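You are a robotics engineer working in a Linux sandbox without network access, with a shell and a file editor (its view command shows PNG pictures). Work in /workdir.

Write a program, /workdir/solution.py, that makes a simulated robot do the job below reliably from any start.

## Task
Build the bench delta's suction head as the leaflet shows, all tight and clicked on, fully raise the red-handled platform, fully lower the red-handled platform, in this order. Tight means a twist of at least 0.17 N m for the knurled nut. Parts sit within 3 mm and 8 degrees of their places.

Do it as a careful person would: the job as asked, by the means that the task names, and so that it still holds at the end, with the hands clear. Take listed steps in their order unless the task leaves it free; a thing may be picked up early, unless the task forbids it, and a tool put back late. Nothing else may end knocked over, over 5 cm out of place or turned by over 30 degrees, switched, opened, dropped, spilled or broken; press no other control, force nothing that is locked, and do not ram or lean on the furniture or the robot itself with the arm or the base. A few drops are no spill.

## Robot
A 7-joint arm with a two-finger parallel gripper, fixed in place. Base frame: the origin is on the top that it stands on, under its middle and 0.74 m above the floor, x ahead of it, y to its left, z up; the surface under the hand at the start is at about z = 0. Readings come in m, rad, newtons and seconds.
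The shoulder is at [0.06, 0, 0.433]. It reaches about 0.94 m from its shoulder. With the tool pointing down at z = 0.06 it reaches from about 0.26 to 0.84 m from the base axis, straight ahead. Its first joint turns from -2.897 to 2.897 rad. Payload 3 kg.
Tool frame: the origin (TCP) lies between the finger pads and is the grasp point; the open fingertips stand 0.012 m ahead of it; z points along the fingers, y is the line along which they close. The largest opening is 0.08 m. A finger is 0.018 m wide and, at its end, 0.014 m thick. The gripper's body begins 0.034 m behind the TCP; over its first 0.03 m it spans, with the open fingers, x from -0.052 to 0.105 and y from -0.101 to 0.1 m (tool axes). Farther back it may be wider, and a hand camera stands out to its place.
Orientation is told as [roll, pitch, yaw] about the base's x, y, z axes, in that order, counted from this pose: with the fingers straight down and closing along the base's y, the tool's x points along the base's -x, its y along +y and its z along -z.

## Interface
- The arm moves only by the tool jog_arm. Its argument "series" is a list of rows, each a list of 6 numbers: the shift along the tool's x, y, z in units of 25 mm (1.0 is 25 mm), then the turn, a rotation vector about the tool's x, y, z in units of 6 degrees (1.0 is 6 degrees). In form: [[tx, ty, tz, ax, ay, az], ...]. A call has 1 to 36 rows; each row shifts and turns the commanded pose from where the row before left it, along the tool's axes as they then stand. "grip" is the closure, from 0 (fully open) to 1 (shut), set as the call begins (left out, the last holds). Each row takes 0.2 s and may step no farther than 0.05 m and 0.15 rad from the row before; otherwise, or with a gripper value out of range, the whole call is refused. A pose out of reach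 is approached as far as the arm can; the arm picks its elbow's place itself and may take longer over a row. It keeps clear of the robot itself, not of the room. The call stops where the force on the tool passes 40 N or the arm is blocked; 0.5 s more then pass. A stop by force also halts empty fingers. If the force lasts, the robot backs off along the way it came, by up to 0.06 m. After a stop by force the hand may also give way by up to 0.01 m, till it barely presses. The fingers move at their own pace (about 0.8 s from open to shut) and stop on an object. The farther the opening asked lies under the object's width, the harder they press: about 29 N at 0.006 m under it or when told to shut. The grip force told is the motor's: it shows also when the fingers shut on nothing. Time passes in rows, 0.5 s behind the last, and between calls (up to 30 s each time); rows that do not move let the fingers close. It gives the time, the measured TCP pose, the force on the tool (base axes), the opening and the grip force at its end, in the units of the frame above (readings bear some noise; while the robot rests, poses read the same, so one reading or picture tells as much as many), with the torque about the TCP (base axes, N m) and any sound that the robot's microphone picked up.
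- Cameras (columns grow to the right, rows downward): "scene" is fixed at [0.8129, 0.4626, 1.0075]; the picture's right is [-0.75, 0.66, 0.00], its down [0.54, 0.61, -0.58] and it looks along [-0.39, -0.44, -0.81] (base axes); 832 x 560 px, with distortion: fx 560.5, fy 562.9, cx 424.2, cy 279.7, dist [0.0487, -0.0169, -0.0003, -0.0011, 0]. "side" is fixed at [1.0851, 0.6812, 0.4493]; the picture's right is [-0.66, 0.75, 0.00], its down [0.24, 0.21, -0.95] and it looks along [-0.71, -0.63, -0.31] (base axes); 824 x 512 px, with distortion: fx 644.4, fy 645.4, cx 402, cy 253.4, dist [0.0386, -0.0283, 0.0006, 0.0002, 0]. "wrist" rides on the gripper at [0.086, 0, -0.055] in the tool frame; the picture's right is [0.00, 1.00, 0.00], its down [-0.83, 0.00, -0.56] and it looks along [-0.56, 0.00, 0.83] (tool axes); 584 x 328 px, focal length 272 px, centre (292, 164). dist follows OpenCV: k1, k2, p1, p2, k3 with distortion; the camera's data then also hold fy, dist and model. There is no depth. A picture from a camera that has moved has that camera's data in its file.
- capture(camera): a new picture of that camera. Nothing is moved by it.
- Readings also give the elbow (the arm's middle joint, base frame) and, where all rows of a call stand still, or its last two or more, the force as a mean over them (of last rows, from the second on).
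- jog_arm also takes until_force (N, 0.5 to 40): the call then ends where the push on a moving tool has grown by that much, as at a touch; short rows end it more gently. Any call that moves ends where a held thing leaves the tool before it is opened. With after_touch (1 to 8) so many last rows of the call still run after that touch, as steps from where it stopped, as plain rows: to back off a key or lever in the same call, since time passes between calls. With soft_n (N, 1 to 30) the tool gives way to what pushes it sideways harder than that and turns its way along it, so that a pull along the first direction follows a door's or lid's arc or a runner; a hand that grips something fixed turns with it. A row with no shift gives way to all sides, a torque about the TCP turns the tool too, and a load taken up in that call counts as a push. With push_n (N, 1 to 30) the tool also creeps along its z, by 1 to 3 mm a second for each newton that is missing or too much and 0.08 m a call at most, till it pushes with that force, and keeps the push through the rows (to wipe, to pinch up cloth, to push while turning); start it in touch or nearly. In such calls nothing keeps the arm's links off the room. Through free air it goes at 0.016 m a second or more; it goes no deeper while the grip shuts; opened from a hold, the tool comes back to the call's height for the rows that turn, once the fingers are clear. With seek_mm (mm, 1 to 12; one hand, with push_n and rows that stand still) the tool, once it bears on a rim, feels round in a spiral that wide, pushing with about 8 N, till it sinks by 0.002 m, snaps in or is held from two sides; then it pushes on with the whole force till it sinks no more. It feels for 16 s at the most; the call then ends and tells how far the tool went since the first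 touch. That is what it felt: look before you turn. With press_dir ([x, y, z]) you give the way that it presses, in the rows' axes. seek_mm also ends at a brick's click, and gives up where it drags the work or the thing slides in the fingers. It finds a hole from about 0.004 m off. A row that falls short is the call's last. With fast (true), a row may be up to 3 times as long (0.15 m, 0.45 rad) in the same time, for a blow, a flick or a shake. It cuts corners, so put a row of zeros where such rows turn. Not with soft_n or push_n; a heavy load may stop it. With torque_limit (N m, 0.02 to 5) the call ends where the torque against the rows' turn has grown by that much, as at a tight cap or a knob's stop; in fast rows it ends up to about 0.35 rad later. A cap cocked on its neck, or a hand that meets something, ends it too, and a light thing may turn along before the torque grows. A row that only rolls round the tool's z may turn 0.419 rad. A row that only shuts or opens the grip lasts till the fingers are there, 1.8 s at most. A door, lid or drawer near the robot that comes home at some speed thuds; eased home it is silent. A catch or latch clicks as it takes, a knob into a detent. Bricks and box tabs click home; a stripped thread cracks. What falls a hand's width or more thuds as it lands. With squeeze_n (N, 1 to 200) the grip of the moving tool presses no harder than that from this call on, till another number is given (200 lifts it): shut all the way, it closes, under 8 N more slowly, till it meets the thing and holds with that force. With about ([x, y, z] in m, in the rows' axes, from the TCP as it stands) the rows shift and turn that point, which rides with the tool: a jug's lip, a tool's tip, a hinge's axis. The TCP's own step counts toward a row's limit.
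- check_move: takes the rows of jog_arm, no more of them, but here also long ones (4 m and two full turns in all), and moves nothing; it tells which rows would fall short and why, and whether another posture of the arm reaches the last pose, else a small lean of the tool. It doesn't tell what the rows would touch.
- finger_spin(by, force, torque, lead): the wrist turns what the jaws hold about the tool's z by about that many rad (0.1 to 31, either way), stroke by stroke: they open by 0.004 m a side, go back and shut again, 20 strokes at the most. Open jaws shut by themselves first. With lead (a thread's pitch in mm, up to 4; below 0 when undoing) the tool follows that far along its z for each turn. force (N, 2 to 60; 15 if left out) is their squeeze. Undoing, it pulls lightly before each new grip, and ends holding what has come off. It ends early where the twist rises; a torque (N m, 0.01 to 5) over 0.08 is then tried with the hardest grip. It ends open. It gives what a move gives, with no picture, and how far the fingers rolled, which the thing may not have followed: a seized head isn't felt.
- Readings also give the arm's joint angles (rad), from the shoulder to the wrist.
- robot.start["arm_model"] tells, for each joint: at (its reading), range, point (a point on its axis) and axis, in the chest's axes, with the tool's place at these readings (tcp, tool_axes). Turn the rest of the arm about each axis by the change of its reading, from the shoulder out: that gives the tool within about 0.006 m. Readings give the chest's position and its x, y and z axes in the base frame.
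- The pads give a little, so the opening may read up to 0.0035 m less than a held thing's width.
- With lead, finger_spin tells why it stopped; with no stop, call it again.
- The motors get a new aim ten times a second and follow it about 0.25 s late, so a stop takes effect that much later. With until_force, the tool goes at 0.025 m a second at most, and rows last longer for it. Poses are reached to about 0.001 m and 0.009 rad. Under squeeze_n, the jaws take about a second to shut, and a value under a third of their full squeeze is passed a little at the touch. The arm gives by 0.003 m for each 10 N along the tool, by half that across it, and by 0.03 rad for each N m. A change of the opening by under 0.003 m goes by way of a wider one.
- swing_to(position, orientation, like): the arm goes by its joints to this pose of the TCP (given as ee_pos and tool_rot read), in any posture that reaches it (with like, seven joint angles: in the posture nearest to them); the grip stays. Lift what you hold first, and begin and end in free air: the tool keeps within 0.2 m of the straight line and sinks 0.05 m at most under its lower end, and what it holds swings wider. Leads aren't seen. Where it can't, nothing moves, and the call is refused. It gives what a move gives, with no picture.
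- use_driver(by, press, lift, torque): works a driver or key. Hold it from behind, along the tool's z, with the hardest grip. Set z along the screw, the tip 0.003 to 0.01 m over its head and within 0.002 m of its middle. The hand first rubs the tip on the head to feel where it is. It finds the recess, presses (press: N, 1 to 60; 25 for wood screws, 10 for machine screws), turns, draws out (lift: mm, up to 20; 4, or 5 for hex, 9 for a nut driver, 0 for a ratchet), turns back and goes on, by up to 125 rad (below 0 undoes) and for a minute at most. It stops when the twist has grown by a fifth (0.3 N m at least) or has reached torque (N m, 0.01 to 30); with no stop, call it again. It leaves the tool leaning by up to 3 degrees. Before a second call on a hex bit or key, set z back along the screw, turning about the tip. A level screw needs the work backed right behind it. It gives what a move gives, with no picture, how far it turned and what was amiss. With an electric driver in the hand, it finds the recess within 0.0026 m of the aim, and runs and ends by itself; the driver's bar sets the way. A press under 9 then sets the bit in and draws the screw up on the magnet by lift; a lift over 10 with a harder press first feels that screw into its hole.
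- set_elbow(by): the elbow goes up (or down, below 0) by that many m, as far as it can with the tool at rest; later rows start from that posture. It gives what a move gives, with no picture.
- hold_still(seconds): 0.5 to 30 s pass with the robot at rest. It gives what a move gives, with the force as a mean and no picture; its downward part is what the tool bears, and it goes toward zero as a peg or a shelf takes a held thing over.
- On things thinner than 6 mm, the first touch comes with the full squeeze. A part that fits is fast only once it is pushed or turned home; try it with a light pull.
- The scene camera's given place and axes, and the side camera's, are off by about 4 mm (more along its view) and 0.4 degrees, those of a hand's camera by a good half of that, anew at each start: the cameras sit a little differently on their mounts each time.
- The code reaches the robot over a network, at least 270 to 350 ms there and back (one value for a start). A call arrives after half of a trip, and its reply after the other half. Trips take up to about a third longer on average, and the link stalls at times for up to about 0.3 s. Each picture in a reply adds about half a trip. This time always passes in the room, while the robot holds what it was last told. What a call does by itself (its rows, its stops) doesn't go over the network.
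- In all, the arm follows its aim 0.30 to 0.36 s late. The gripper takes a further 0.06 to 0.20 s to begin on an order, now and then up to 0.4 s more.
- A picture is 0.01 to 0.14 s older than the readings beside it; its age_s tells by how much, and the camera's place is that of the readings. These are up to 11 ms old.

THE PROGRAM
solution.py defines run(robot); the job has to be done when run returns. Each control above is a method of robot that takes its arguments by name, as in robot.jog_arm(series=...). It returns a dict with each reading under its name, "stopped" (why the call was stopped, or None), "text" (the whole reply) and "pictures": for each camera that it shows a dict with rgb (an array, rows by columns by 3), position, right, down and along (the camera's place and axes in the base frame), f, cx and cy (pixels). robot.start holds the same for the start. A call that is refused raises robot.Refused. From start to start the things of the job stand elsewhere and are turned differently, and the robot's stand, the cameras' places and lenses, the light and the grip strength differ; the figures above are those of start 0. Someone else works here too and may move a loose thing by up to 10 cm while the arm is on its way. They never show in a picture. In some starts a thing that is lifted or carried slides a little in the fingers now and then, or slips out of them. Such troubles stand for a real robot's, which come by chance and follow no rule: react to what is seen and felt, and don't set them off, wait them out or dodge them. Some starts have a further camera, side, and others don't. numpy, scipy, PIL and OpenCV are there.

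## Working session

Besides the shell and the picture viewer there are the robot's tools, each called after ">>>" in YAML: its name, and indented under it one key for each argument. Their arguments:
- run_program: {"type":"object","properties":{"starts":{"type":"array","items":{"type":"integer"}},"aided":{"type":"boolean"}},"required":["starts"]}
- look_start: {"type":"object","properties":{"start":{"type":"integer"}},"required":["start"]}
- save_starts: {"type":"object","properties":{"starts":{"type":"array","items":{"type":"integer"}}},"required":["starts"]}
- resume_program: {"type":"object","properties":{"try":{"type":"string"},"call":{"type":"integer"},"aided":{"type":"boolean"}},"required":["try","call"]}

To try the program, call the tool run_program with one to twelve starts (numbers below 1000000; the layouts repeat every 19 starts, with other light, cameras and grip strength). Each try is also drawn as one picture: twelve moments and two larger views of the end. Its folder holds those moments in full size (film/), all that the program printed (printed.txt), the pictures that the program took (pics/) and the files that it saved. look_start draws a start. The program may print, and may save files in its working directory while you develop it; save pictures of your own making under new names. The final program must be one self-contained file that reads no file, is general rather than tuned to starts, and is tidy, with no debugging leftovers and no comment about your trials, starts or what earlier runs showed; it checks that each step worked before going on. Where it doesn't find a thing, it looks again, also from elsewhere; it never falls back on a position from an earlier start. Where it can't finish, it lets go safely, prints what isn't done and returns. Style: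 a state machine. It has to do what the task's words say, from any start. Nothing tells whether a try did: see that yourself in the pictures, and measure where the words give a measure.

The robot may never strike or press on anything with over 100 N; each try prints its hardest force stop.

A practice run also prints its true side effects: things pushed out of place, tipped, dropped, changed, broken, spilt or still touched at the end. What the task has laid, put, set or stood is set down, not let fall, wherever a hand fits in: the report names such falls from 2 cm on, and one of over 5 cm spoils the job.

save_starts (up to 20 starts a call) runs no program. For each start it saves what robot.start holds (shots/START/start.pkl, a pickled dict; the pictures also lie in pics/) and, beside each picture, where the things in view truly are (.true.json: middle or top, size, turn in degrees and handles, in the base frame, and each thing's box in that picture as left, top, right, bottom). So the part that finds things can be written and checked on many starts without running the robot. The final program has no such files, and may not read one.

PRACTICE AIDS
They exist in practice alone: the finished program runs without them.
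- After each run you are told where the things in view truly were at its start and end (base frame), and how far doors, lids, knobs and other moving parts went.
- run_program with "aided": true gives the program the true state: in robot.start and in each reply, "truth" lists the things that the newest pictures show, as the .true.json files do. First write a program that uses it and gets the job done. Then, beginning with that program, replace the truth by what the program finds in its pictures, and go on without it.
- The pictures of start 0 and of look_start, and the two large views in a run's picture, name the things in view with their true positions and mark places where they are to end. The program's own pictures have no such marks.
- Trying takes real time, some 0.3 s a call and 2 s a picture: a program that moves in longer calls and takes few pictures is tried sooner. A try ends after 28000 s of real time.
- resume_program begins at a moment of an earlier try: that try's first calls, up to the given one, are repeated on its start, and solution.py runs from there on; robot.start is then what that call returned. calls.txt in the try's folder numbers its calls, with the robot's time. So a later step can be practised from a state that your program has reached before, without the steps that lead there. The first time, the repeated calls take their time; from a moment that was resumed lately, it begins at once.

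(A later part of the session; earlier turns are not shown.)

```bash
cd /workdir; ls; ls src dev; wc -l src/*; cat /tmp/exp.py
```

```text
dev
pics
runs
shots
solution.py
src
start0
v
dev:
__pycache__
build.py
collect.py
common.py
data.py
devrun.py
ed.py
exset.pkl
fake.py
fit1.py
geo.py
kin_numeric_old.py
lib.py
mech.py
mkset.py
mont.py
rd.py
rect.py
summ.py
t1.py
t10.py
t11.py
t12.py
t13.py
t14.py
t15.py
t16.py
t17.py
t18.py
t19.py
t2.py
t20.py
t21.py
t22.py
t23.py
t24.py
t3.py
t30.py
t31.py
t32.py
t33.py
t34.py
t35.py
t36.py
t37.py
t38.py
t39.py
t4.py
t40.py
t41.py
t42.py
t43.py
t44.py
t45.py
t46.py
t47.py
t48.py
t49.py
t5.py
t50.py
t51.py
t52.py
t53.py
t54.py
t6.py
t7.py
t8.py
t9.py
tap.py
viz.py

src:
__pycache__
a_geometry.py
b_shapes.py
c_vision.py
d_kinematics.py
e_terrain.py
f_arm.py
g_finding.py
h_parts.py
header.txt
i_bench.py
j_looking.py
k_handling.py
z_job.py
      0 src/__pycache__
     98 src/a_geometry.py
    177 src/b_shapes.py
    256 src/c_vision.py
     93 src/d_kinematics.py
     75 src/e_terrain.py
    257 src/f_arm.py
     62 src/g_finding.py
    172 src/h_parts.py
      7 src/header.txt
    158 src/i_bench.py
    130 src/j_looking.py
    385 src/k_handling.py
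    221 src/z_job.py
   2091 total
TARGETS=[((0.36, -0.085), [('cup', 0.183, 0.208, 0)]), ((0.456, 0.053), [('filter', 0.225, 0.124, 90), ('cup', 0.24, 0.369, 84)]), ((0.45, 0.366), [('nut', 0.273, 0.466, 46), ('muffler', 0.233, 0.196, 92)]), ((0.315, 0.195), [('filter', 0.008, 0.34, 90)]), ((0.26, -0.185), [('nut', 0.154, 0.235, 0)]), ((0.527, -0.017), [('nut', 0.478, 0.26, 46), ('cup', 0.163, 0.197, 0)]), ((0.31, -0.185), [('filter', 0.172, 0.142, 0)]), ((0.456, 0.053), [('filter', 0.196, 0.167, 32)]), ((0.36, -0.185), [('nut', 0.491, 0.18, 31)])]
def setup(job,tap):
    measure=job.measure
    def first():
        measure(); job.measure=measure; b=job.bench
        T=min(TARGETS,key=lambda t:flat(np.array(t[0])-b.platform.p[:2])+np.mean([min([flat(s[2][:2]-vec(x,y)) for s in b.sighted if s[1]==k]+[1]) for k,x,y,_ in t[1]]))[1]
        keep=[min([s for s in b.sighted if s[1]==k],key=lambda s:flat(s[2][:2]-vec(x,y))) for k,x,y,_ in T]
        others=[s for s in b.sighted if not any(s is q for q in keep)]
        job.awkward=[s[2] for s in others for _ in range(4)]
        b.sighted=[(0.0,s[1],s[2]) for s in keep]+others
        job.steps=[(t[0],i) for i,t in enumerate(T)]
        return State.FETCH
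    job.measure=first; job.check=job.step_done; job.raise_platform=lambda: State.PARK; job.search=lambda: State.GIVE_UP
    tap.limit=2000
def run(robot): devrun(robot,setup)wc: src/__pycache__: Is a directory
```

```bash
cd /workdir; cat src/f_arm.py src/e_terrain.py
```

```text
from e_terrain import *  #dev

# ----------------------------------------------------------------------- arm

WRIST_CAMERA = Pose([0.0856, 0.0, -0.0541], [[0, -0.827, -0.562], [1, 0, 0], [0, -0.562, 0.827]])
STILL = [0.0] * 6
POST = vec(-0.16, 0.165, 0.0)       # it rises from the robot's own stand


class Trouble(Exception):
    """A step did not go as planned."""


class NoWay(Trouble):
    """The arm can't get to a place."""


class Bumped(Trouble):
    """The arm has met something on its way through what seemed free air."""


class Slipped(Trouble):
    """The held part has left the fingers."""


class Arm:
    """Moves the arm, and keeps the last readings and the commanded pose."""

    def __init__(self, robot):
        self.robot = robot
        self.reading = robot.start
        self.kin = Kinematics(robot.start)
        self.aim = self.pose
        self.load = np.zeros((0, 3))        # outline of what is held, in the tool frame
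        self.mount = np.zeros(7)            # correction of the wrist camera's place
        self.clicked = False
        self.shunned = np.zeros((0, 7))     # postures that the arm has failed to get to
        self.dice = np.random.default_rng(0)
        self.offsets = []                   # between the tool's readings and the camera's
        self.cast = colour_cast(np.float32(robot.start["pictures"]["wrist"]["rgb"]))

    @property
    def pose(self):
        turned = Rotation.from_euler("xyz", self.reading["tool_rot"]).as_matrix()
        return Pose(self.reading["ee_pos"], turned @ TOOL_DOWN)

    @property
    def joints(self):
        return np.array(self.reading["joint angles"])

    @property
    def gap(self):
        return self.reading["finger_gap"]

    @property
    def stopped(self):
        return self.reading["stopped"] or ""

    def call(self, control, **arguments):
        self.reading = getattr(self.robot, control)(**arguments)
        before, self.aim = self.aim, self.pose
        self.clicked |= any(sound in str(self.reading.get("heard")) for sound in ("snap", "click"))
        if len(self.load) and ("left the tool" in self.stopped or self.gap < 0.003):
            self.load = self.load[:0]
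            raise Slipped("the part slipped out of the fingers")
        return before

    def view(self, picture):
        """A wrist picture as a View in the frame of the tool's readings."""
        tool = Pose(picture["position"], np.column_stack([picture[k] for k in ("right", "down", "along")]))
        tool = tool @ WRIST_CAMERA.inverse()
        self.offsets.append(self.pose.p - tool.p)
        offset = np.median(self.offsets, axis=0)
        picture = {**picture, "position": picture["position"] + offset}
        return View(picture, self.mount, tool.shifted(offset), self.gap, self.cast)

    def look(self):
        return self.view(self.robot.capture(camera="wrist")["pictures"]["wrist"])

    def feel(self, goal, force=5, step=0.005):
        """Goes slowly towards a pose till it touches something; gives the distance that is left."""
        self.jog(goal, step, until_force=force)
        return float(np.linalg.norm(self.pose.p - goal.p))

    def grip(self, gap, **options):
        self.aim = self.call("jog_arm", series=[STILL], grip=float(np.clip(1 - gap / 0.08, 0, 1)), **options)

    def jog(self, goal, step=0.02, **options):
        """Goes straight to a pose; tells whether it got there without a stop."""
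        way, twist = goal.p - self.aim.p, rotvec_of(self.aim.R.T @ goal.R)
        count = int(np.clip(np.ceil(max(np.linalg.norm(way) / step, np.linalg.norm(twist) / 0.1)), 1, 36))
        rows = [np.concatenate([way @ self.aim.R @ turn(twist * i / count) / 0.025, twist / np.radians(6)]) / count
                for i in range(count)]
        start = self.call("jog_arm", series=np.array(rows).tolist(), **options)
        if "on the row's line" in self.stopped:
            share = (self.pose.p - start.p) @ way / max(way @ way, 1e-12)
            self.aim = Pose(start.p + share * way, start.R @ turn(share * twist))
        elif not self.stopped and np.linalg.norm(self.pose.p - goal.p) < 0.006:
            self.aim = goal
            return True
        return False

    def reach(self, goal, step=0.015):
        """Goes to a pose in free air, and makes up for what the arm falls short by."""
        if not self.jog(goal, step):
            raise Trouble(self.stopped or "a pose was out of reach")
        for _ in range(2):
            if np.linalg.norm(self.pose.p - goal.p) > 0.0004 or np.linalg.norm(rotvec_of(self.pose.R.T @ goal.R)) > 0.008:
                self.aim = self.pose
                self.jog(goal, step)

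    def shift(self, way, step=0.02, **options):
        return self.jog(self.aim.shifted(way), step, **options)

    def swing(self, q, splits=3):
        """Goes to a posture by the joints; what is refused as a whole is tried in halves."""
        goal = self.kin.pose(q)
        try:
            self.call("swing_to", position=goal.p.tolist(), like=q.tolist(),
                      orientation=Rotation.from_matrix(goal.R @ TOOL_DOWN).as_euler("xyz").tolist())
        except self.robot.Refused:
            if not splits:
                raise
            self.swing((self.joints + q) / 2, splits - 1)
            self.swing(q, splits - 1)
        if self.stopped:
            raise Bumped(self.stopped)
        self.aim = goal

    # ---- planning

    def hand_points(self, gap=None):
        return np.vstack([finger_points(self.gap if gap is None else gap, 0.03), BODY_COARSE, self.load])

    def link_clearance(self, q, terrain, margin=0.024):
        """For each posture, the least room under the forearm and the wrist."""
        _, _, points, axes = self.kin.chain(q)
        elbow, wrist, hinge = points[:, 3], points[:, 4], axes[:, 5]
        links = np.stack([elbow, (elbow + wrist) / 2, wrist + 0.06 * hinge, wrist - 0.06 * hinge], axis=1)
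        room = terrain.clearance(links, 0.064 + margin) - 0.06
        room[flat(links - self.kin.shoulder) < 0.18] = 1.0      # there stands only the arm's own column
        return room.min(axis=1)

    def clearance(self, q, terrain, margin=0.024):
        """For each posture, the least room under the hand with its load, and under the links."""
        p, R, _, _ = self.kin.chain(q)
        hand = self.hand_points() @ R.transpose(0, 2, 1) + p[:, None]
        return np.minimum(terrain.clearance(hand, margin).min(axis=1), self.link_clearance(q, terrain, margin))

    def posture(self, poses, terrain, roll_room=0.0):
        """The best way to hold the first pose and to go on from it to the others: cost and joints."""
        ways = np.array([self.kin.postures(pose) for pose in poses])
        ways = ways[:, ~np.isnan(ways).any(axis=(0, 2))]
        q = ways[0]
        if not len(q):
            return np.inf, None
        room = self.kin.room(ways).min(axis=0)
        points = self.kin.chain(q)[2]
        elbow = points[:, 3] - self.kin.shoulder
        post = flat(np.linspace(points[:, 3], points[:, 4], 4) - POST).min(axis=0)
        aside = unit(np.cross(poses[0].p - self.kin.shoulder, UP))
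        cost = ((0.02 / room).sum(axis=1) + 3 * np.abs(elbow @ aside) + 6 * np.maximum(0, -elbow[:, 2])
                + np.abs(q) @ vec(0, 0, 0.1, 0, 0.08, 0, 0) + 0.2 * np.ptp(ways, axis=0).max(axis=1)
                + 15 * np.maximum(0, 0.17 - post) + 2 * (np.abs(q[:, None] - self.shunned).max(axis=2) < 0.3).sum(axis=1)
                + 2 * np.maximum(0, roll_room - room[:, 6]) + 0.04 * np.abs(q - self.joints).max(axis=1))
        best = np.argsort(cost)[:12]
        free = np.minimum(self.clearance(q[best], terrain), self.link_clearance(ways[-1, best], terrain, 0.016))
        cost = cost[best] + np.where(free < 0.008, np.inf, 0)
        return cost.min(), q[best][cost.argmin()]

    def approach(self, goal, terrain, rise, roll_room=0.0):
        """The best posture in free air from which a pose is reached straight down: cost and joints."""
        rise = max(rise, 0.013 - terrain.clearance(goal.world(self.hand_points()), 0.032).min())
        return self.posture([goal.shifted(UP * rise), goal], terrain, roll_room)

    def raised(self, q, z, terrain):
        """A free posture like q with the tool at least at the height z."""
        pose = self.kin.pose(q)
        out = (pose.p - self.kin.shoulder) * vec(1, 1, 0)
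        place = pose.p + UP * max(0.0, z - pose.p[2])
        ways = [self.kin.postures(Pose(place + shift, pose.R))
                for shift in (np.zeros(3), unit(out) * np.clip(flat(out), 0.35, 0.65) - out)]
        cost = np.concatenate([np.linalg.norm(way - q, axis=1) + 0.03 / self.kin.room(way).min(axis=1) + 0.4 * i
                               for i, way in enumerate(ways)])
        best = np.vstack(ways)[np.argsort(cost)[:min(20, np.isfinite(cost).sum())]]
        return np.vstack([best[self.clearance(best, terrain) > 0.008], q])[0]

    def detours(self, start, goal, terrain):
        """Free postures with the fingers downward, scattered round the middle of a swing."""
        q = (start + goal) / 2 + self.dice.normal(size=(1500, 7)) * vec(0.4, 0.3, 0.4, 0.3, 0.6, 0.4, 0.3)
        p, R, _, _ = self.kin.chain(q)
        q = q[(self.kin.room(q).min(axis=1) > 0.1) & (np.abs(p[:, 2] - 0.33) < 0.1) & (R[:, 2, 2] < -0.7)]
        return q[self.clearance(q, terrain) > 0.02][:40]

    def route_cost(self, route, terrain):
        path = np.vstack([np.linspace(a, b, int(np.abs(b - a).max() / 0.03) + 2) for a, b in zip(route, route[1:])])
        if self.clearance(path, terrain, margin=0.016).min() < 0.005:
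            return np.inf
        length = np.abs(np.diff(route, axis=0)).max(axis=1).sum()
        return length + 0.5 * len(route) + 6 * self.kin.chain(path)[0][:, 2].max()

    def routes(self, goal, terrain):
        """Lists of postures that lead to the goal in free air, the shortest and lowest first."""
        start = self.joints
        options = [[start, goal]]
        for z in (0.15, 0.42, 0.33, 0.25):
            up, over = self.raised(start, z, terrain), self.raised(goal, z, terrain)
            options += [[start, up, goal], [start, over, goal], [start, up, over, goal]]
        costs = [self.route_cost(route, terrain) for route in options]
        if np.isfinite(costs).sum() < 3:
            for via in self.detours(start, goal, terrain):
                options += [[start, via, goal], [start, up, via, over, goal]]
                costs += [self.route_cost(route, terrain) for route in options[-2:]]
        return [options[i][1:] for i in np.argsort(costs) if np.isfinite(costs[i])]

    def legs(self, start, goal):
        """Splits a swing so that each piece keeps near its own straight line."""
        p = self.kin.chain(np.linspace(start, goal, 11))[0]
        stray = np.linalg.norm(p - np.linspace(p[0], p[-1], 11), axis=1).max()
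        if stray < 0.12 and p[:, 2].min() > min(p[0, 2], p[-1, 2]) - 0.03:
            return [goal]
        return self.legs(start, (start + goal) / 2) + self.legs((start + goal) / 2, goal)

    def rise(self, terrain):
        """Goes straight up till the hand is in free air."""
        lack = 0.012 - self.clearance(self.joints[None], terrain)[0]
        if 0.005 < lack < 0.5:
            self.feel(self.aim.shifted(UP * lack), 15, 0.012)

    def travel(self, goal, terrain):
        """Goes to a posture, over and round what stands on the table."""
        self.rise(terrain)
        for attempt in range(3):
            for route in self.routes(goal, terrain)[attempt:attempt + 1]:
                try:
                    for stop in route:
                        for q in self.legs(self.joints, stop):
                            if np.abs(q - self.joints).max() > 0.002:
                                self.swing(q)
                    return
                except self.robot.Refused:
                    continue
                except Bumped:
                    self.shunned = np.vstack([self.shunned, goal])
                    raise
        raise NoWay("no free way to the next place")

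    def take_up(self, options, terrain):
        """Goes to the cheapest of several postures, each given as (cost, joints, label); gives its label."""
        for cost, q, label in sorted(options, key=lambda option: option[0])[:4]:
            if np.isfinite(cost):
                try:
                    self.travel(q, terrain)
                    return label
                except NoWay:
                    continue
        raise NoWay("no free way to the next place")
from d_kinematics import *  #dev

# ------------------------------------------------------------------ clearance

HAND_FITTINGS = ((-0.04, -0.048), (-0.054, -0.048), (-0.054, -0.07), (-0.054, -0.092),      # x and z of their edges
                 (0.05, -0.08), (0.074, -0.064), (0.086, -0.057), (0.098, -0.051), (0.111, -0.072))


def box_points(x, y, z, spacing):
    """A grid of points that fills a box."""
    sides = [np.linspace(low, high, int(np.ceil((high - low) / spacing - 1e-6)) + 1) for low, high in (x, y, z)]
    return np.stack(np.meshgrid(*sides), axis=-1).reshape(-1, 3)


def finger_points(gap, spacing=0.0046):
    g = gap / 2
    one = np.vstack([box_points((-0.009, 0.009), (g, g + 0.014), (-0.010, 0.012), spacing),
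                     box_points((-0.011, 0.011), (g + 0.006, g + 0.022), (-0.022, -0.022), spacing)])
    return np.vstack([one, one * vec(1, -1, 1)])


def body_points(spacing):
    return np.vstack([box_points((-0.022, 0.022), (-0.101, 0.101), (-0.034, -0.034), spacing),
                      box_points((-0.028, 0.028), (-0.101, 0.101), (-0.065, -0.065), 2 * spacing),
                      box_points((-0.032, 0.032), (-0.101, 0.101), (-0.1, -0.1), 2 * spacing),
                      ring(0.05, -0.14, 12)[0], ring(0.05, -0.2, 12)[0]]
                     + [box_points((x, x), (-0.018, 0.018), (z, z), spacing) for x, z in HAND_FITTINGS])


BODY_FINE, BODY_COARSE = body_points(0.012), body_points(0.026)


class Terrain:
    """How high things stand within a square of the table, on a grid."""

    def __init__(self, centre, half, cell):
        self.corner, self.cell = centre[:2] - half, cell
        self.height = np.zeros((int(2 * half / cell),) * 2, np.float32)
        self.grown = {}

    def grid(self, z=0.0):
        steps = np.arange(len(self.height)) * self.cell
        x, y = np.meshgrid(self.corner[0] + steps, self.corner[1] + steps)
        return np.dstack([x, y, np.full_like(x, z)])

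    def cells(self, points):
        return np.round((points[..., :2] - self.corner) / self.cell).astype(np.int32)

    def at(self, layer, points):
        index = np.clip(self.cells(points), 0, len(self.height) - 1)
        return layer[index[..., 1], index[..., 0]]

    def footprint(self, points):
        layer = np.zeros(self.height.shape, np.uint8)
        return cv2.fillConvexPoly(layer, cv2.convexHull(self.cells(points)), 1) > 0

    def add(self, points):
        """Enters something that fills the outline of these points, up to the highest of them."""
        self.height = np.maximum(self.height, self.footprint(points) * np.float32(points[:, 2].max()))

    def clearance(self, points, margin):
        """How far each point is over all that stands within the margin round it."""
        if margin not in self.grown:
            self.grown[margin] = cv2.dilate(self.height, disc(margin / self.cell))
        return points[..., 2] - self.at(self.grown[margin], points)

    def lack(self, tool, gaps, margin=0.002):
        """How much higher the hand must be to stay clear of everything, at each of these openings."""
        fingers = min(self.clearance(tool.world(finger_points(gap)), margin).min() for gap in gaps)
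        body = self.clearance(tool.world(BODY_FINE), 2 * margin + 0.002).min()
        return float(max(0.0, 0.001 - fingers, 0.002 - body))


def disc(radius):
    return cv2.getStructuringElement(cv2.MORPH_ELLIPSE, (2 * int(round(radius)) + 1,) * 2)
```

```bash
cd /workdir; cat src/k_handling.py
```

```text
from j_looking import *  #dev

# ------------------------------------------------------------------ handling

FINGERTIPS = {"gasket": -0.0005, "manifold": 0.0045, "ejector": 0.002, "filter": 0.002,
              "nut": 0.0035, "muffler": 0.004, "cup": 0.0045}      # their height over the part's foot
CLICKING = ("muffler", "cup")
EITHER_WAY_UP = ("filter", "ejector")
LEANS = np.radians(np.arange(-50, 36, 5))
STAR_GRIP = 0.027           # how far out a star's arm is gripped
THREAD_START = 0.038        # where the foot of a loose nut rests, over the platform
THREAD_PITCH = 1.25
ON_SEAT = 0.0025
NUT_TORQUE = 0.26
HANDLE_WIDTH = 0.016
STROKE = 0.06               # the platform's whole way up


def grip_width(kind):
    return 2 * (Star.ARM_HALF_WIDTH if is_star(kind) else SHAPES[kind].radius)


def lean_cost(lean):
    return 4 * abs(lean) + 0.5 * (lean != 0)


def tip_depth(R):
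    """How far the lowest corner of the fingertips lies under the TCP."""
    return 0.012 * abs(R[2, 2]) + 0.009 * abs(R[2, 0])


def tip_height(tool):
    return tool.p[2] - tip_depth(tool.R)


def setting_costs(kind, axis):
    """For each lean, how poorly a part ends that is set down with this axis in the tool frame.

    Near enough to upright it rights itself; failing that it had best lie on its side.
    """
    shape = SHAPES[kind]
    tilts = np.array([angle_between(tool_axes(0, lean) @ axis, UP) for lean in LEANS])
    if kind in EITHER_WAY_UP:
        tilts = np.minimum(tilts, np.pi - tilts)
    steady = 0.2 if is_star(kind) else 0.65 * np.arctan(shape.radii[0] / (0.55 * shape.height))
    return np.where(tilts < steady, tilts / steady, 4 + 3 * np.abs(tilts - np.pi / 2)) + 0.5 * LEANS ** 2


def star_grasps(part):
    """Across one of its arms."""
    for arm, side, lean in itertools.product(STUD_ANGLES - STUD_ANGLES[0], (0, np.pi), LEANS):
        R = part.pose.R @ tool_axes(arm + side, lean)
        for out, penalty in ((STAR_GRIP, 0.0), (STAR_GRIP + 0.008, 1.0)):
            foot = part.pose.world(out * heading(arm) - UP * part.shape.height / 2)
            tool = Pose(foot + UP * (FINGERTIPS[part.kind] + tip_depth(R)), R)
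            yield penalty + lean_cost(lean), tool, grip_width(part.kind)


def standing_grasps(part):
    """From any side; one that is upside down is taken so that it can be laid on its side."""
    foot = part.pose.p + UP * (FINGERTIPS[part.kind] - part.shape.height / 2)
    for lean in LEANS:
        penalty = lean_cost(lean) if part.upright else setting_costs(part.kind, part.pose.axis @ tool_axes(0, lean)).min()
        for yaw, aside in itertools.product(YAWS, (0.0, -0.004, 0.004)):
            R = tool_axes(yaw, lean)
            tool = Pose(foot + aside * heading(yaw) + UP * tip_depth(R), R)
            yield penalty + 400 * abs(aside), tool, grip_width(part.kind)


def lying_grasps(part):
    """Round the middle, so that it can be stood up; failing that from any side, to take it elsewhere."""
    shape, pose = part.shape, part.pose
    foot = pose.p + UP * (0.0015 - shape.rest_height(pose.tilt))
    for side, lean in itertools.product((0, np.pi), LEANS):
        R = tool_axes(bearing(pose.axis) + side, lean)
        tool = Pose(foot + 0.2 * shape.height * pose.axis * vec(1, 1, 0) + UP * tip_depth(R), R)
        yield setting_costs(part.kind, pose.axis @ R).min() + 0.5 * lean ** 2, tool, grip_width(part.kind)
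    for skew, lean in itertools.product(YAWS, LEANS[::2]):
        R = tool_axes(bearing(pose.axis) + skew, lean)
        across = shape.hull() @ pose.R.T @ R[:, 1]
        tool = Pose(foot + R[:, 1] * (across.min() + across.max()) / 2 + UP * tip_depth(R), R)
        yield 4.5 + abs(np.sin(2 * skew)) + abs(lean), tool, np.ptp(across)


def grasps(part):
    """The ways to close on a part, each as (penalty, tool pose, width), the best first."""
    ways = star_grasps if is_star(part.kind) else standing_grasps if part.standing else lying_grasps
    return sorted(ways(part), key=lambda grasp: grasp[0])


class Hand:
    """Picks parts up, sets them down and mounts them, and works the platform's handle."""

    def __init__(self, arm, bench, scout):
        self.arm, self.bench, self.scout = arm, bench, scout
        self.kind = None        # of the part that was picked up last
        self.grasp = None       # its pose in the tool frame
        self.misses = []        # tool poses at which a grasp has failed

    @property
    def holding(self):
        return len(self.arm.load) > 0

    def hold(self, kind, grasp):
        self.kind, self.grasp = kind, grasp
        self.arm.load = grasp.world(SHAPES[kind].hull()[::3])

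    def release(self):
        self.arm.load = self.arm.load[:0]
        self.arm.grip(min(self.arm.gap + 0.012, 0.08))

    def past_load(self, view):
        """A view with the held part left out."""
        return view.without([(view.tool @ self.grasp).world(piece) for piece in SHAPES[self.kind].pieces()])

    # ---- taking

    def grasp_options(self, part, ground):
        """The grasps that the ground and the arm allow, as take_up needs them."""
        arm, terrain = self.arm, self.bench.terrain()
        options, least = [], np.inf
        for penalty, tool, width in grasps(part):
            if penalty + 0.4 > least:
                break
            penalty += 2 * sum(flat(miss.p - tool.p) < 0.01 and abs(miss.R[:, 1] @ tool.R[:, 1]) > 0.85
                               for miss in self.misses)
            for spare, margin, tight in ((0.012, 0.002, 0.0), (0.007, 0.002, 0.5), (0.005, 0.0, 2.0)):
                gaps = (width, width + spare)
                lack = ground.lack(tool, gaps, margin)
                raised = tool.shifted(UP * lack)
                if penalty + tight < least and (lack == 0 or tip_height(raised) < part.highest_grip):
                    crowded = ground.lack(raised, gaps, 0.006) > 0.002
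                    cost, q = arm.approach(raised, terrain, 0.05)
                    cost += penalty + tight + 0.4 * crowded + 80 * lack
                    options.append((cost, q, (raised, *gaps)))
                    least = min(least, cost)
        return options

    def go_over(self, part):
        """Goes over the best grasp. Where the pictures show room for none, the fingers are left to feel for it."""
        bench, place = self.bench, part.pose.p
        try:
            ground = bench.ground(place, part.views + bench.overviews, part)
            return self.arm.take_up(self.grasp_options(part, ground), bench.terrain())
        except NoWay:
            ground = bench.terrain(place, 0.2, 0.002, floor=bench.level)
            return self.arm.take_up(self.grasp_options(part, ground), bench.terrain())

    def pick(self, part):
        arm, kind = self.arm, part.kind
        tool, width, opening = self.go_over(part)
        arm.grip(opening)
        if arm.pose.p[2] - tool.p[2] > 0.06:
            arm.feel(tool.shifted(UP * 0.05), 6, 0.01)
        view = arm.look()
        pose = fit(part.shape, part.pose, [view], vec(0.002, 0.002, 0, 0, 0, 0.02 * is_star(kind)), (4, 3, 2, 1.5))
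        note("hover", round(merit(kind, pose, [view]), 2), np.round((pose.p - part.pose.p) * 1000, 1), "lean", round(np.degrees(angle_between(tool.axis, -UP))), "opening", round(opening - width, 3), "tips", round(tool.p[2] - tip_depth(tool.R), 4))  #dev
        if merit(kind, pose, [view]) < 0.3:
            self.bench.note_parts(view)
            raise Gone(f"the {kind} is no longer where it was")
        grasp = tool.inverse() @ part.pose
        tool = pose @ grasp.inverse()
        self.misses.append(tool)
        above = tool.shifted(UP * (part.shape.height + 0.004))
        if arm.feel(above) > 0.006:
            raise Trouble("the hand met something on its way down")
        arm.reach(above)
        if arm.feel(tool, 4, 0.003) > 0.003 and tip_height(arm.pose) > part.highest_grip - 0.001:
            raise Trouble("the fingers met something beside the part")
        if arm.stopped:
            arm.shift(UP * 0.001)
        grasp = grasp.shifted(-tool.local(arm.pose.p) * vec(1, 0, 1))
        arm.grip(0)
        if not 0.55 * width < arm.gap < width + 0.002:
            arm.grip(opening)
            raise Gone(f"the fingers did not close on the {kind}")
        self.misses.pop()
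        self.hold(kind, grasp)
        self.bench.forget(part.pose.p, part.shape.radius)
        arm.shift(UP * 0.025, 0.006)

    def check_grasp(self, view):
        """Measures how the part sits in the fingers now."""
        shape, start = SHAPES[self.kind], view.tool @ self.grasp
        pivot, hinge = view.tool.world(UP * 0.007), view.tool.R[:, 1]
        slid = [Pose(pivot + turn(hinge * angle) @ (start.p - pivot) - UP * drop, turn(hinge * angle) @ start.R)
                for drop in np.arange(-0.002, 0.011, 0.001) for angle in np.radians(np.arange(-24, 25, 3))]
        slid = max(slid, key=lambda pose: view.agreement(*view.trace(shape, pose)[1:], 1.0).mean())
        star = is_star(self.kind)
        poses = [fit(shape, start, [view], vec(0.0007, 0.0004, 0.0007, 0.005 * star, 0.01, 0.01 * star), (3, 2, 1.5), view.tool.R),
                 fit(shape, slid, [view], vec(0.001, 0.0004, 0.002, 0.01 * star, 0.05, 0.02 * star), (4, 3, 2, 1.5), view.tool.R)]
        shares = [support(shape, pose, [view])[0] - 0.08 * i for i, pose in enumerate(poses)]
        note("in hand", np.round(shares, 2), [(np.round(view.tool.R.T @ (pose.p - start.p) * 1000, 1), round(np.degrees(angle_between(pose.axis, start.axis)), 1)) for pose in poses])  #dev
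        if max(shares) > 0.3:
            self.hold(self.kind, view.tool.inverse() @ poses[np.argmax(shares)])

    # ---- setting down

    def setting_options(self, spot, ground):
        arm, shape, terrain = self.arm, SHAPES[self.kind], self.bench.terrain()
        hull, costs = self.grasp.world(shape.hull()), setting_costs(self.kind, self.grasp.axis)
        options = []
        for i in np.argsort(costs)[:3]:
            for yaw in YAWS:
                R = tool_axes(yaw, LEANS[i])
                tool = Pose(spot - R @ self.grasp.p * vec(1, 1, 0), R)
                tool.p[2] = self.bench.level + max(tip_depth(R), -(hull @ R[2]).min())
                lack = ground.lack(tool, (arm.gap, arm.gap + 0.012), 0.006)
                if lack < 0.004 and ground.clearance(tool.world(hull), 0.012).min() > -0.002:
                    cost, q = arm.approach(tool, terrain, 0.04)
                    options.append((cost + costs[i] + 80 * lack, q, tool))
        return options

    def set_down(self):
        """Sets the held part down on the bare table, as upright as it can; gives the place."""
        arm, bench = self.arm, self.bench
        for _, spot in zip(range(5), bench.free_spots(arm.pose.p, SHAPES[self.kind].radius)):
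            try:
                view = self.scout.look_at(spot, 0.26, np.radians(-22))
                self.check_grasp(view)
                ground = bench.ground(spot, [self.past_load(view)] + bench.overviews)
                tool = arm.take_up(self.setting_options(spot, ground), bench.terrain())
            except NoWay:
                continue
            arm.feel(tool.shifted(UP * 0.008))
            left = arm.feel(tool.shifted(-UP * 0.004), 2.5, 0.001)
            note("set down", np.round(spot, 3), "left", round(left, 4), "lean", round(np.degrees(angle_between(tool.axis, -UP))), "tilt", round(np.degrees((tool @ self.grasp).tilt)))  #dev
            if left < 0.016:
                arm.shift(UP * 0.0007)
                place = (arm.pose @ self.grasp).p
                self.release()
                arm.shift(UP * 0.03, 0.006)
                return place
        raise NoWay("no free place to set the part down")

    # ---- mounting

    def over_stud(self, stud, yaw):
        """The tool's pose with the held part's foot on the stud's tip."""
        top = self.bench.stud_top(stud) + UP * SHAPES[self.kind].height / 2
        return Pose(top, self.bench.platform.R @ turn_z(yaw)) @ self.grasp.inverse()

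    @property
    def free_slide(self):
        """How far the held part may be left to slide on by itself, where the hand doesn't fit in."""
        return {"gasket": 0.024, "manifold": 0.02, "ejector": 0.015, "filter": 0.015, "nut": 0.008}.get(self.kind, 0.0)

    def mounting_options(self, stud, depth):
        arm, bench = self.arm, self.bench
        near, terrain = bench.terrain(bench.platform.p, 0.25, 0.002, floor=0.0), bench.terrain()
        gap = max(arm.gap, 0.02)
        options = []
        for yaw in STUD_ANGLES if is_star(self.kind) else YAWS:
            home = self.over_stud(stud, yaw).shifted(-UP * depth)
            lack = near.lack(home, (gap, gap + 0.012))
            if lack <= self.free_slide:
                cost, q = arm.approach(home.shifted(UP * lack), terrain, depth - lack + 0.018, 1.7 * (self.kind == "nut"))
                options.append((cost + 40 * lack, q, yaw))
        return options

    def seek(self, push):
        """Feels for the hole, and pushes the part on."""
        down = (-UP @ self.arm.pose.R).tolist()
        self.arm.call("jog_arm", series=[STILL] * 3, push_n=push, seek_mm=4, press_dir=down)

    def is_fast(self):
        """Tries the held part with a light pull."""
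        return self.arm.feel(self.arm.aim.shifted(UP * 0.005), 3, 0.001) > 0.0025

    def mount(self, stud):
        """Puts the held part on its stud, and lets go only once it is well on."""
        arm, bench, kind = self.arm, self.bench, self.kind
        depth = STUD_LENGTH - (THREAD_START if kind == "nut" else SEATS[kind])
        yaw = arm.take_up(self.mounting_options(stud, depth), bench.terrain())
        view = arm.look()
        self.check_grasp(view)
        self.scout.check_platform(self.past_load(view))
        top = self.over_stud(stud, yaw)
        near, gap = bench.terrain(bench.platform.p, 0.25, 0.002, floor=0.0), max(arm.gap, 0.02)
        lack = near.lack(top.shifted(-UP * depth), (gap, gap + 0.012))
        if lack > self.free_slide + 0.004:
            raise NoWay(f"the hand doesn't fit as it holds the {kind}")
        arm.reach(top.shifted(UP * 0.004))
        arm.clicked = False

        def home():
            note("  mount", "sunk", round((top.p[2] - arm.pose.p[2]) * 1000, 1), "of", round((depth - lack) * 1000, 1), "aside", np.round((arm.pose.p - top.p)[:2] * 1000, 1), arm.clicked, arm.reading["wrist_force"])  #dev
            return arm.clicked if kind in CLICKING else top.p[2] - arm.pose.p[2] > depth - max(lack + 0.002, 0.005)

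        arm.feel(top.shifted(-UP * (depth + 0.003)), 6, 0.002)
        if not home() and arm.pose.p[2] < top.p[2] - 0.006:
            arm.feel(arm.aim.shifted(UP * (top.p[2] - depth - 0.003 - arm.aim.p[2])), 9, 0.002)
        if not home():
            self.seek(12 if kind in CLICKING else 8)
        if not (home() or kind in CLICKING and arm.pose.p[2] < top.p[2] - 0.005 and self.is_fast()):
            arm.jog(Pose(vec(*arm.pose.p[:2], top.p[2] + 0.015), arm.pose.R), 0.004, until_force=15)
            raise Trouble(f"the {kind} did not go home on its stud")
        self.release()
        arm.jog(Pose(vec(*arm.pose.p[:2], top.p[2] + 0.02), arm.pose.R), 0.008, until_force=6)

    def press(self, kind, stud):
        """Presses on a part's top with the fingertips; gives how far it then stands over its seat."""
        arm, terrain, seat = self.arm, self.bench.terrain(), self.bench.platform @ seat_of(kind, stud)
        top = seat.shifted(UP * (SHAPES[kind].height / 2 + 0.012))
        tools = [top @ Pose(STAR_GRIP * is_star(kind) * heading(yaw), tool_axes(yaw + side))
                 for yaw in (YAWS[::8] if is_star(kind) else YAWS[:12]) for side in (0, np.pi)]
        tool = arm.take_up([(*arm.approach(tool, terrain, 0.02), tool) for tool in tools], terrain)
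        arm.grip(2 * STUD_RADIUS + 0.004)
        hover = arm.aim
        arm.reach(Pose(vec(*tool.p[:2], hover.p[2]), tool.R))
        arm.feel(tool.shifted(-UP * 0.005), 12 if kind in CLICKING else 5, 0.002)
        over = arm.pose.p[2] - tool.p[2]
        note("pressed", kind, round(over * 1000, 1))  #dev
        arm.feel(hover, 10)
        if over < -0.0035:
            raise Gone(f"there is no {kind} on the stud")
        return over

    def over_seat(self, kind, stud, allowed):
        """How far a part stands over its seat: by sight, and by touch where that leaves doubt."""
        seen = self.scout.over_seat(kind, stud, self.arm.look())
        return seen if seen <= allowed else self.press(kind, stud)

    def tighten(self, stud, over):
        """Spins a nut that stands so far over its seat down its stud, and tightens it."""
        arm, bench, opening = self.arm, self.bench, grip_width("nut") + 0.012
        terrain = bench.terrain()
        hover = bench.stud_top(stud) + UP * 0.027
        tools = [Pose(hover, tool_axes(yaw)) for yaw in np.append(facing(arm.pose), YAWS)]
        options = [(*arm.posture([tool, tool.shifted(-UP * 0.04)], terrain, 1.7), tool) for tool in tools]
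        tool = arm.take_up(options, terrain)
        arm.grip(opening)
        arm.reach(tool)
        grip = tool.shifted(UP * (bench.platform.p[2] + SEATS["nut"] + over + FINGERTIPS["nut"] + 0.0125 - hover[2]))
        if arm.feel(grip, 4, 0.003) > 0.003:
            raise Trouble("the fingers met something beside the nut")
        seated = grip.p[2] - over
        for _ in range(6):
            if arm.pose.p[2] < seated:
                arm.feel(Pose(vec(*arm.pose.p[:2], seated + 0.001), arm.pose.R), 6, 0.003)
            turns = (arm.pose.p[2] - seated + 0.002) * 1000 / THREAD_PITCH
            arm.call("finger_spin", by=float(np.clip(2 * np.pi * turns, 10, 31)), force=15, torque=NUT_TORQUE,
                     lead=THREAD_PITCH)
            note("spin", {k: v for k, v in arm.reading.items() if k in ("stopped", "fingers rolled", "strokes", "ee_pos", "tool_rot", "heard")})  #dev
            if arm.stopped:
                break
        tight = "torque asked for" in arm.stopped
        arm.grip(opening)
        arm.feel(Pose(vec(*arm.pose.p[:2], hover[2]), arm.pose.R), 6, 0.008)
        if not tight or self.over_seat("nut", stud, ON_SEAT) > ON_SEAT:
            raise Trouble("the nut is not tight on its seat")

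    # ---- the platform

    def take_handle(self):
        arm, bench = self.arm, self.bench
        self.scout.check_platform(self.scout.look_at(bench.platform.p + UP * 0.02, 0.22, np.radians(-20)))
        near, terrain = bench.terrain(bench.platform.p, 0.3, 0.002, floor=0.0, handle=False), bench.terrain()
        opening = HANDLE_WIDTH + 0.016
        options = []
        for yaw in (0, np.pi):
            for lean in LEANS[::2]:
                tool = bench.platform @ Pose(HANDLE + vec(0.002, 0, 0.006), tool_axes(yaw, lean))
                if near.lack(tool, (HANDLE_WIDTH, opening), 0.004) == 0:
                    cost, q = arm.approach(tool, terrain, STROKE + 0.01)
                    options.append((cost + abs(lean), q, tool))
        tool = arm.take_up(options, terrain)
        arm.grip(opening)
        arm.feel(tool.shifted(UP * 0.025))
        arm.reach(tool.shifted(UP * 0.025))
        if arm.feel(tool, 4, 0.003) > 0.003:
            raise Trouble("the fingers met something beside the handle")
        arm.grip(0)
        note("handle", arm.gap, np.round(tool.axis, 2), arm.reading["wrist_force"])  #dev
        if abs(arm.gap - HANDLE_WIDTH) > 0.005:
            arm.grip(opening)
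            raise Trouble("the fingers did not close on the handle")

    def move_platform(self, way):
        """Takes the held handle up (1) or down (-1) to its stop; gives the TCP's height there."""
        arm = self.arm
        for force in (7, 10):
            if arm.feel(arm.aim.shifted(UP * way * (STROKE + 0.01)), force, 0.003) < 0.004:
                raise Trouble("the handle has left the fingers")
        return arm.pose.p[2]
```

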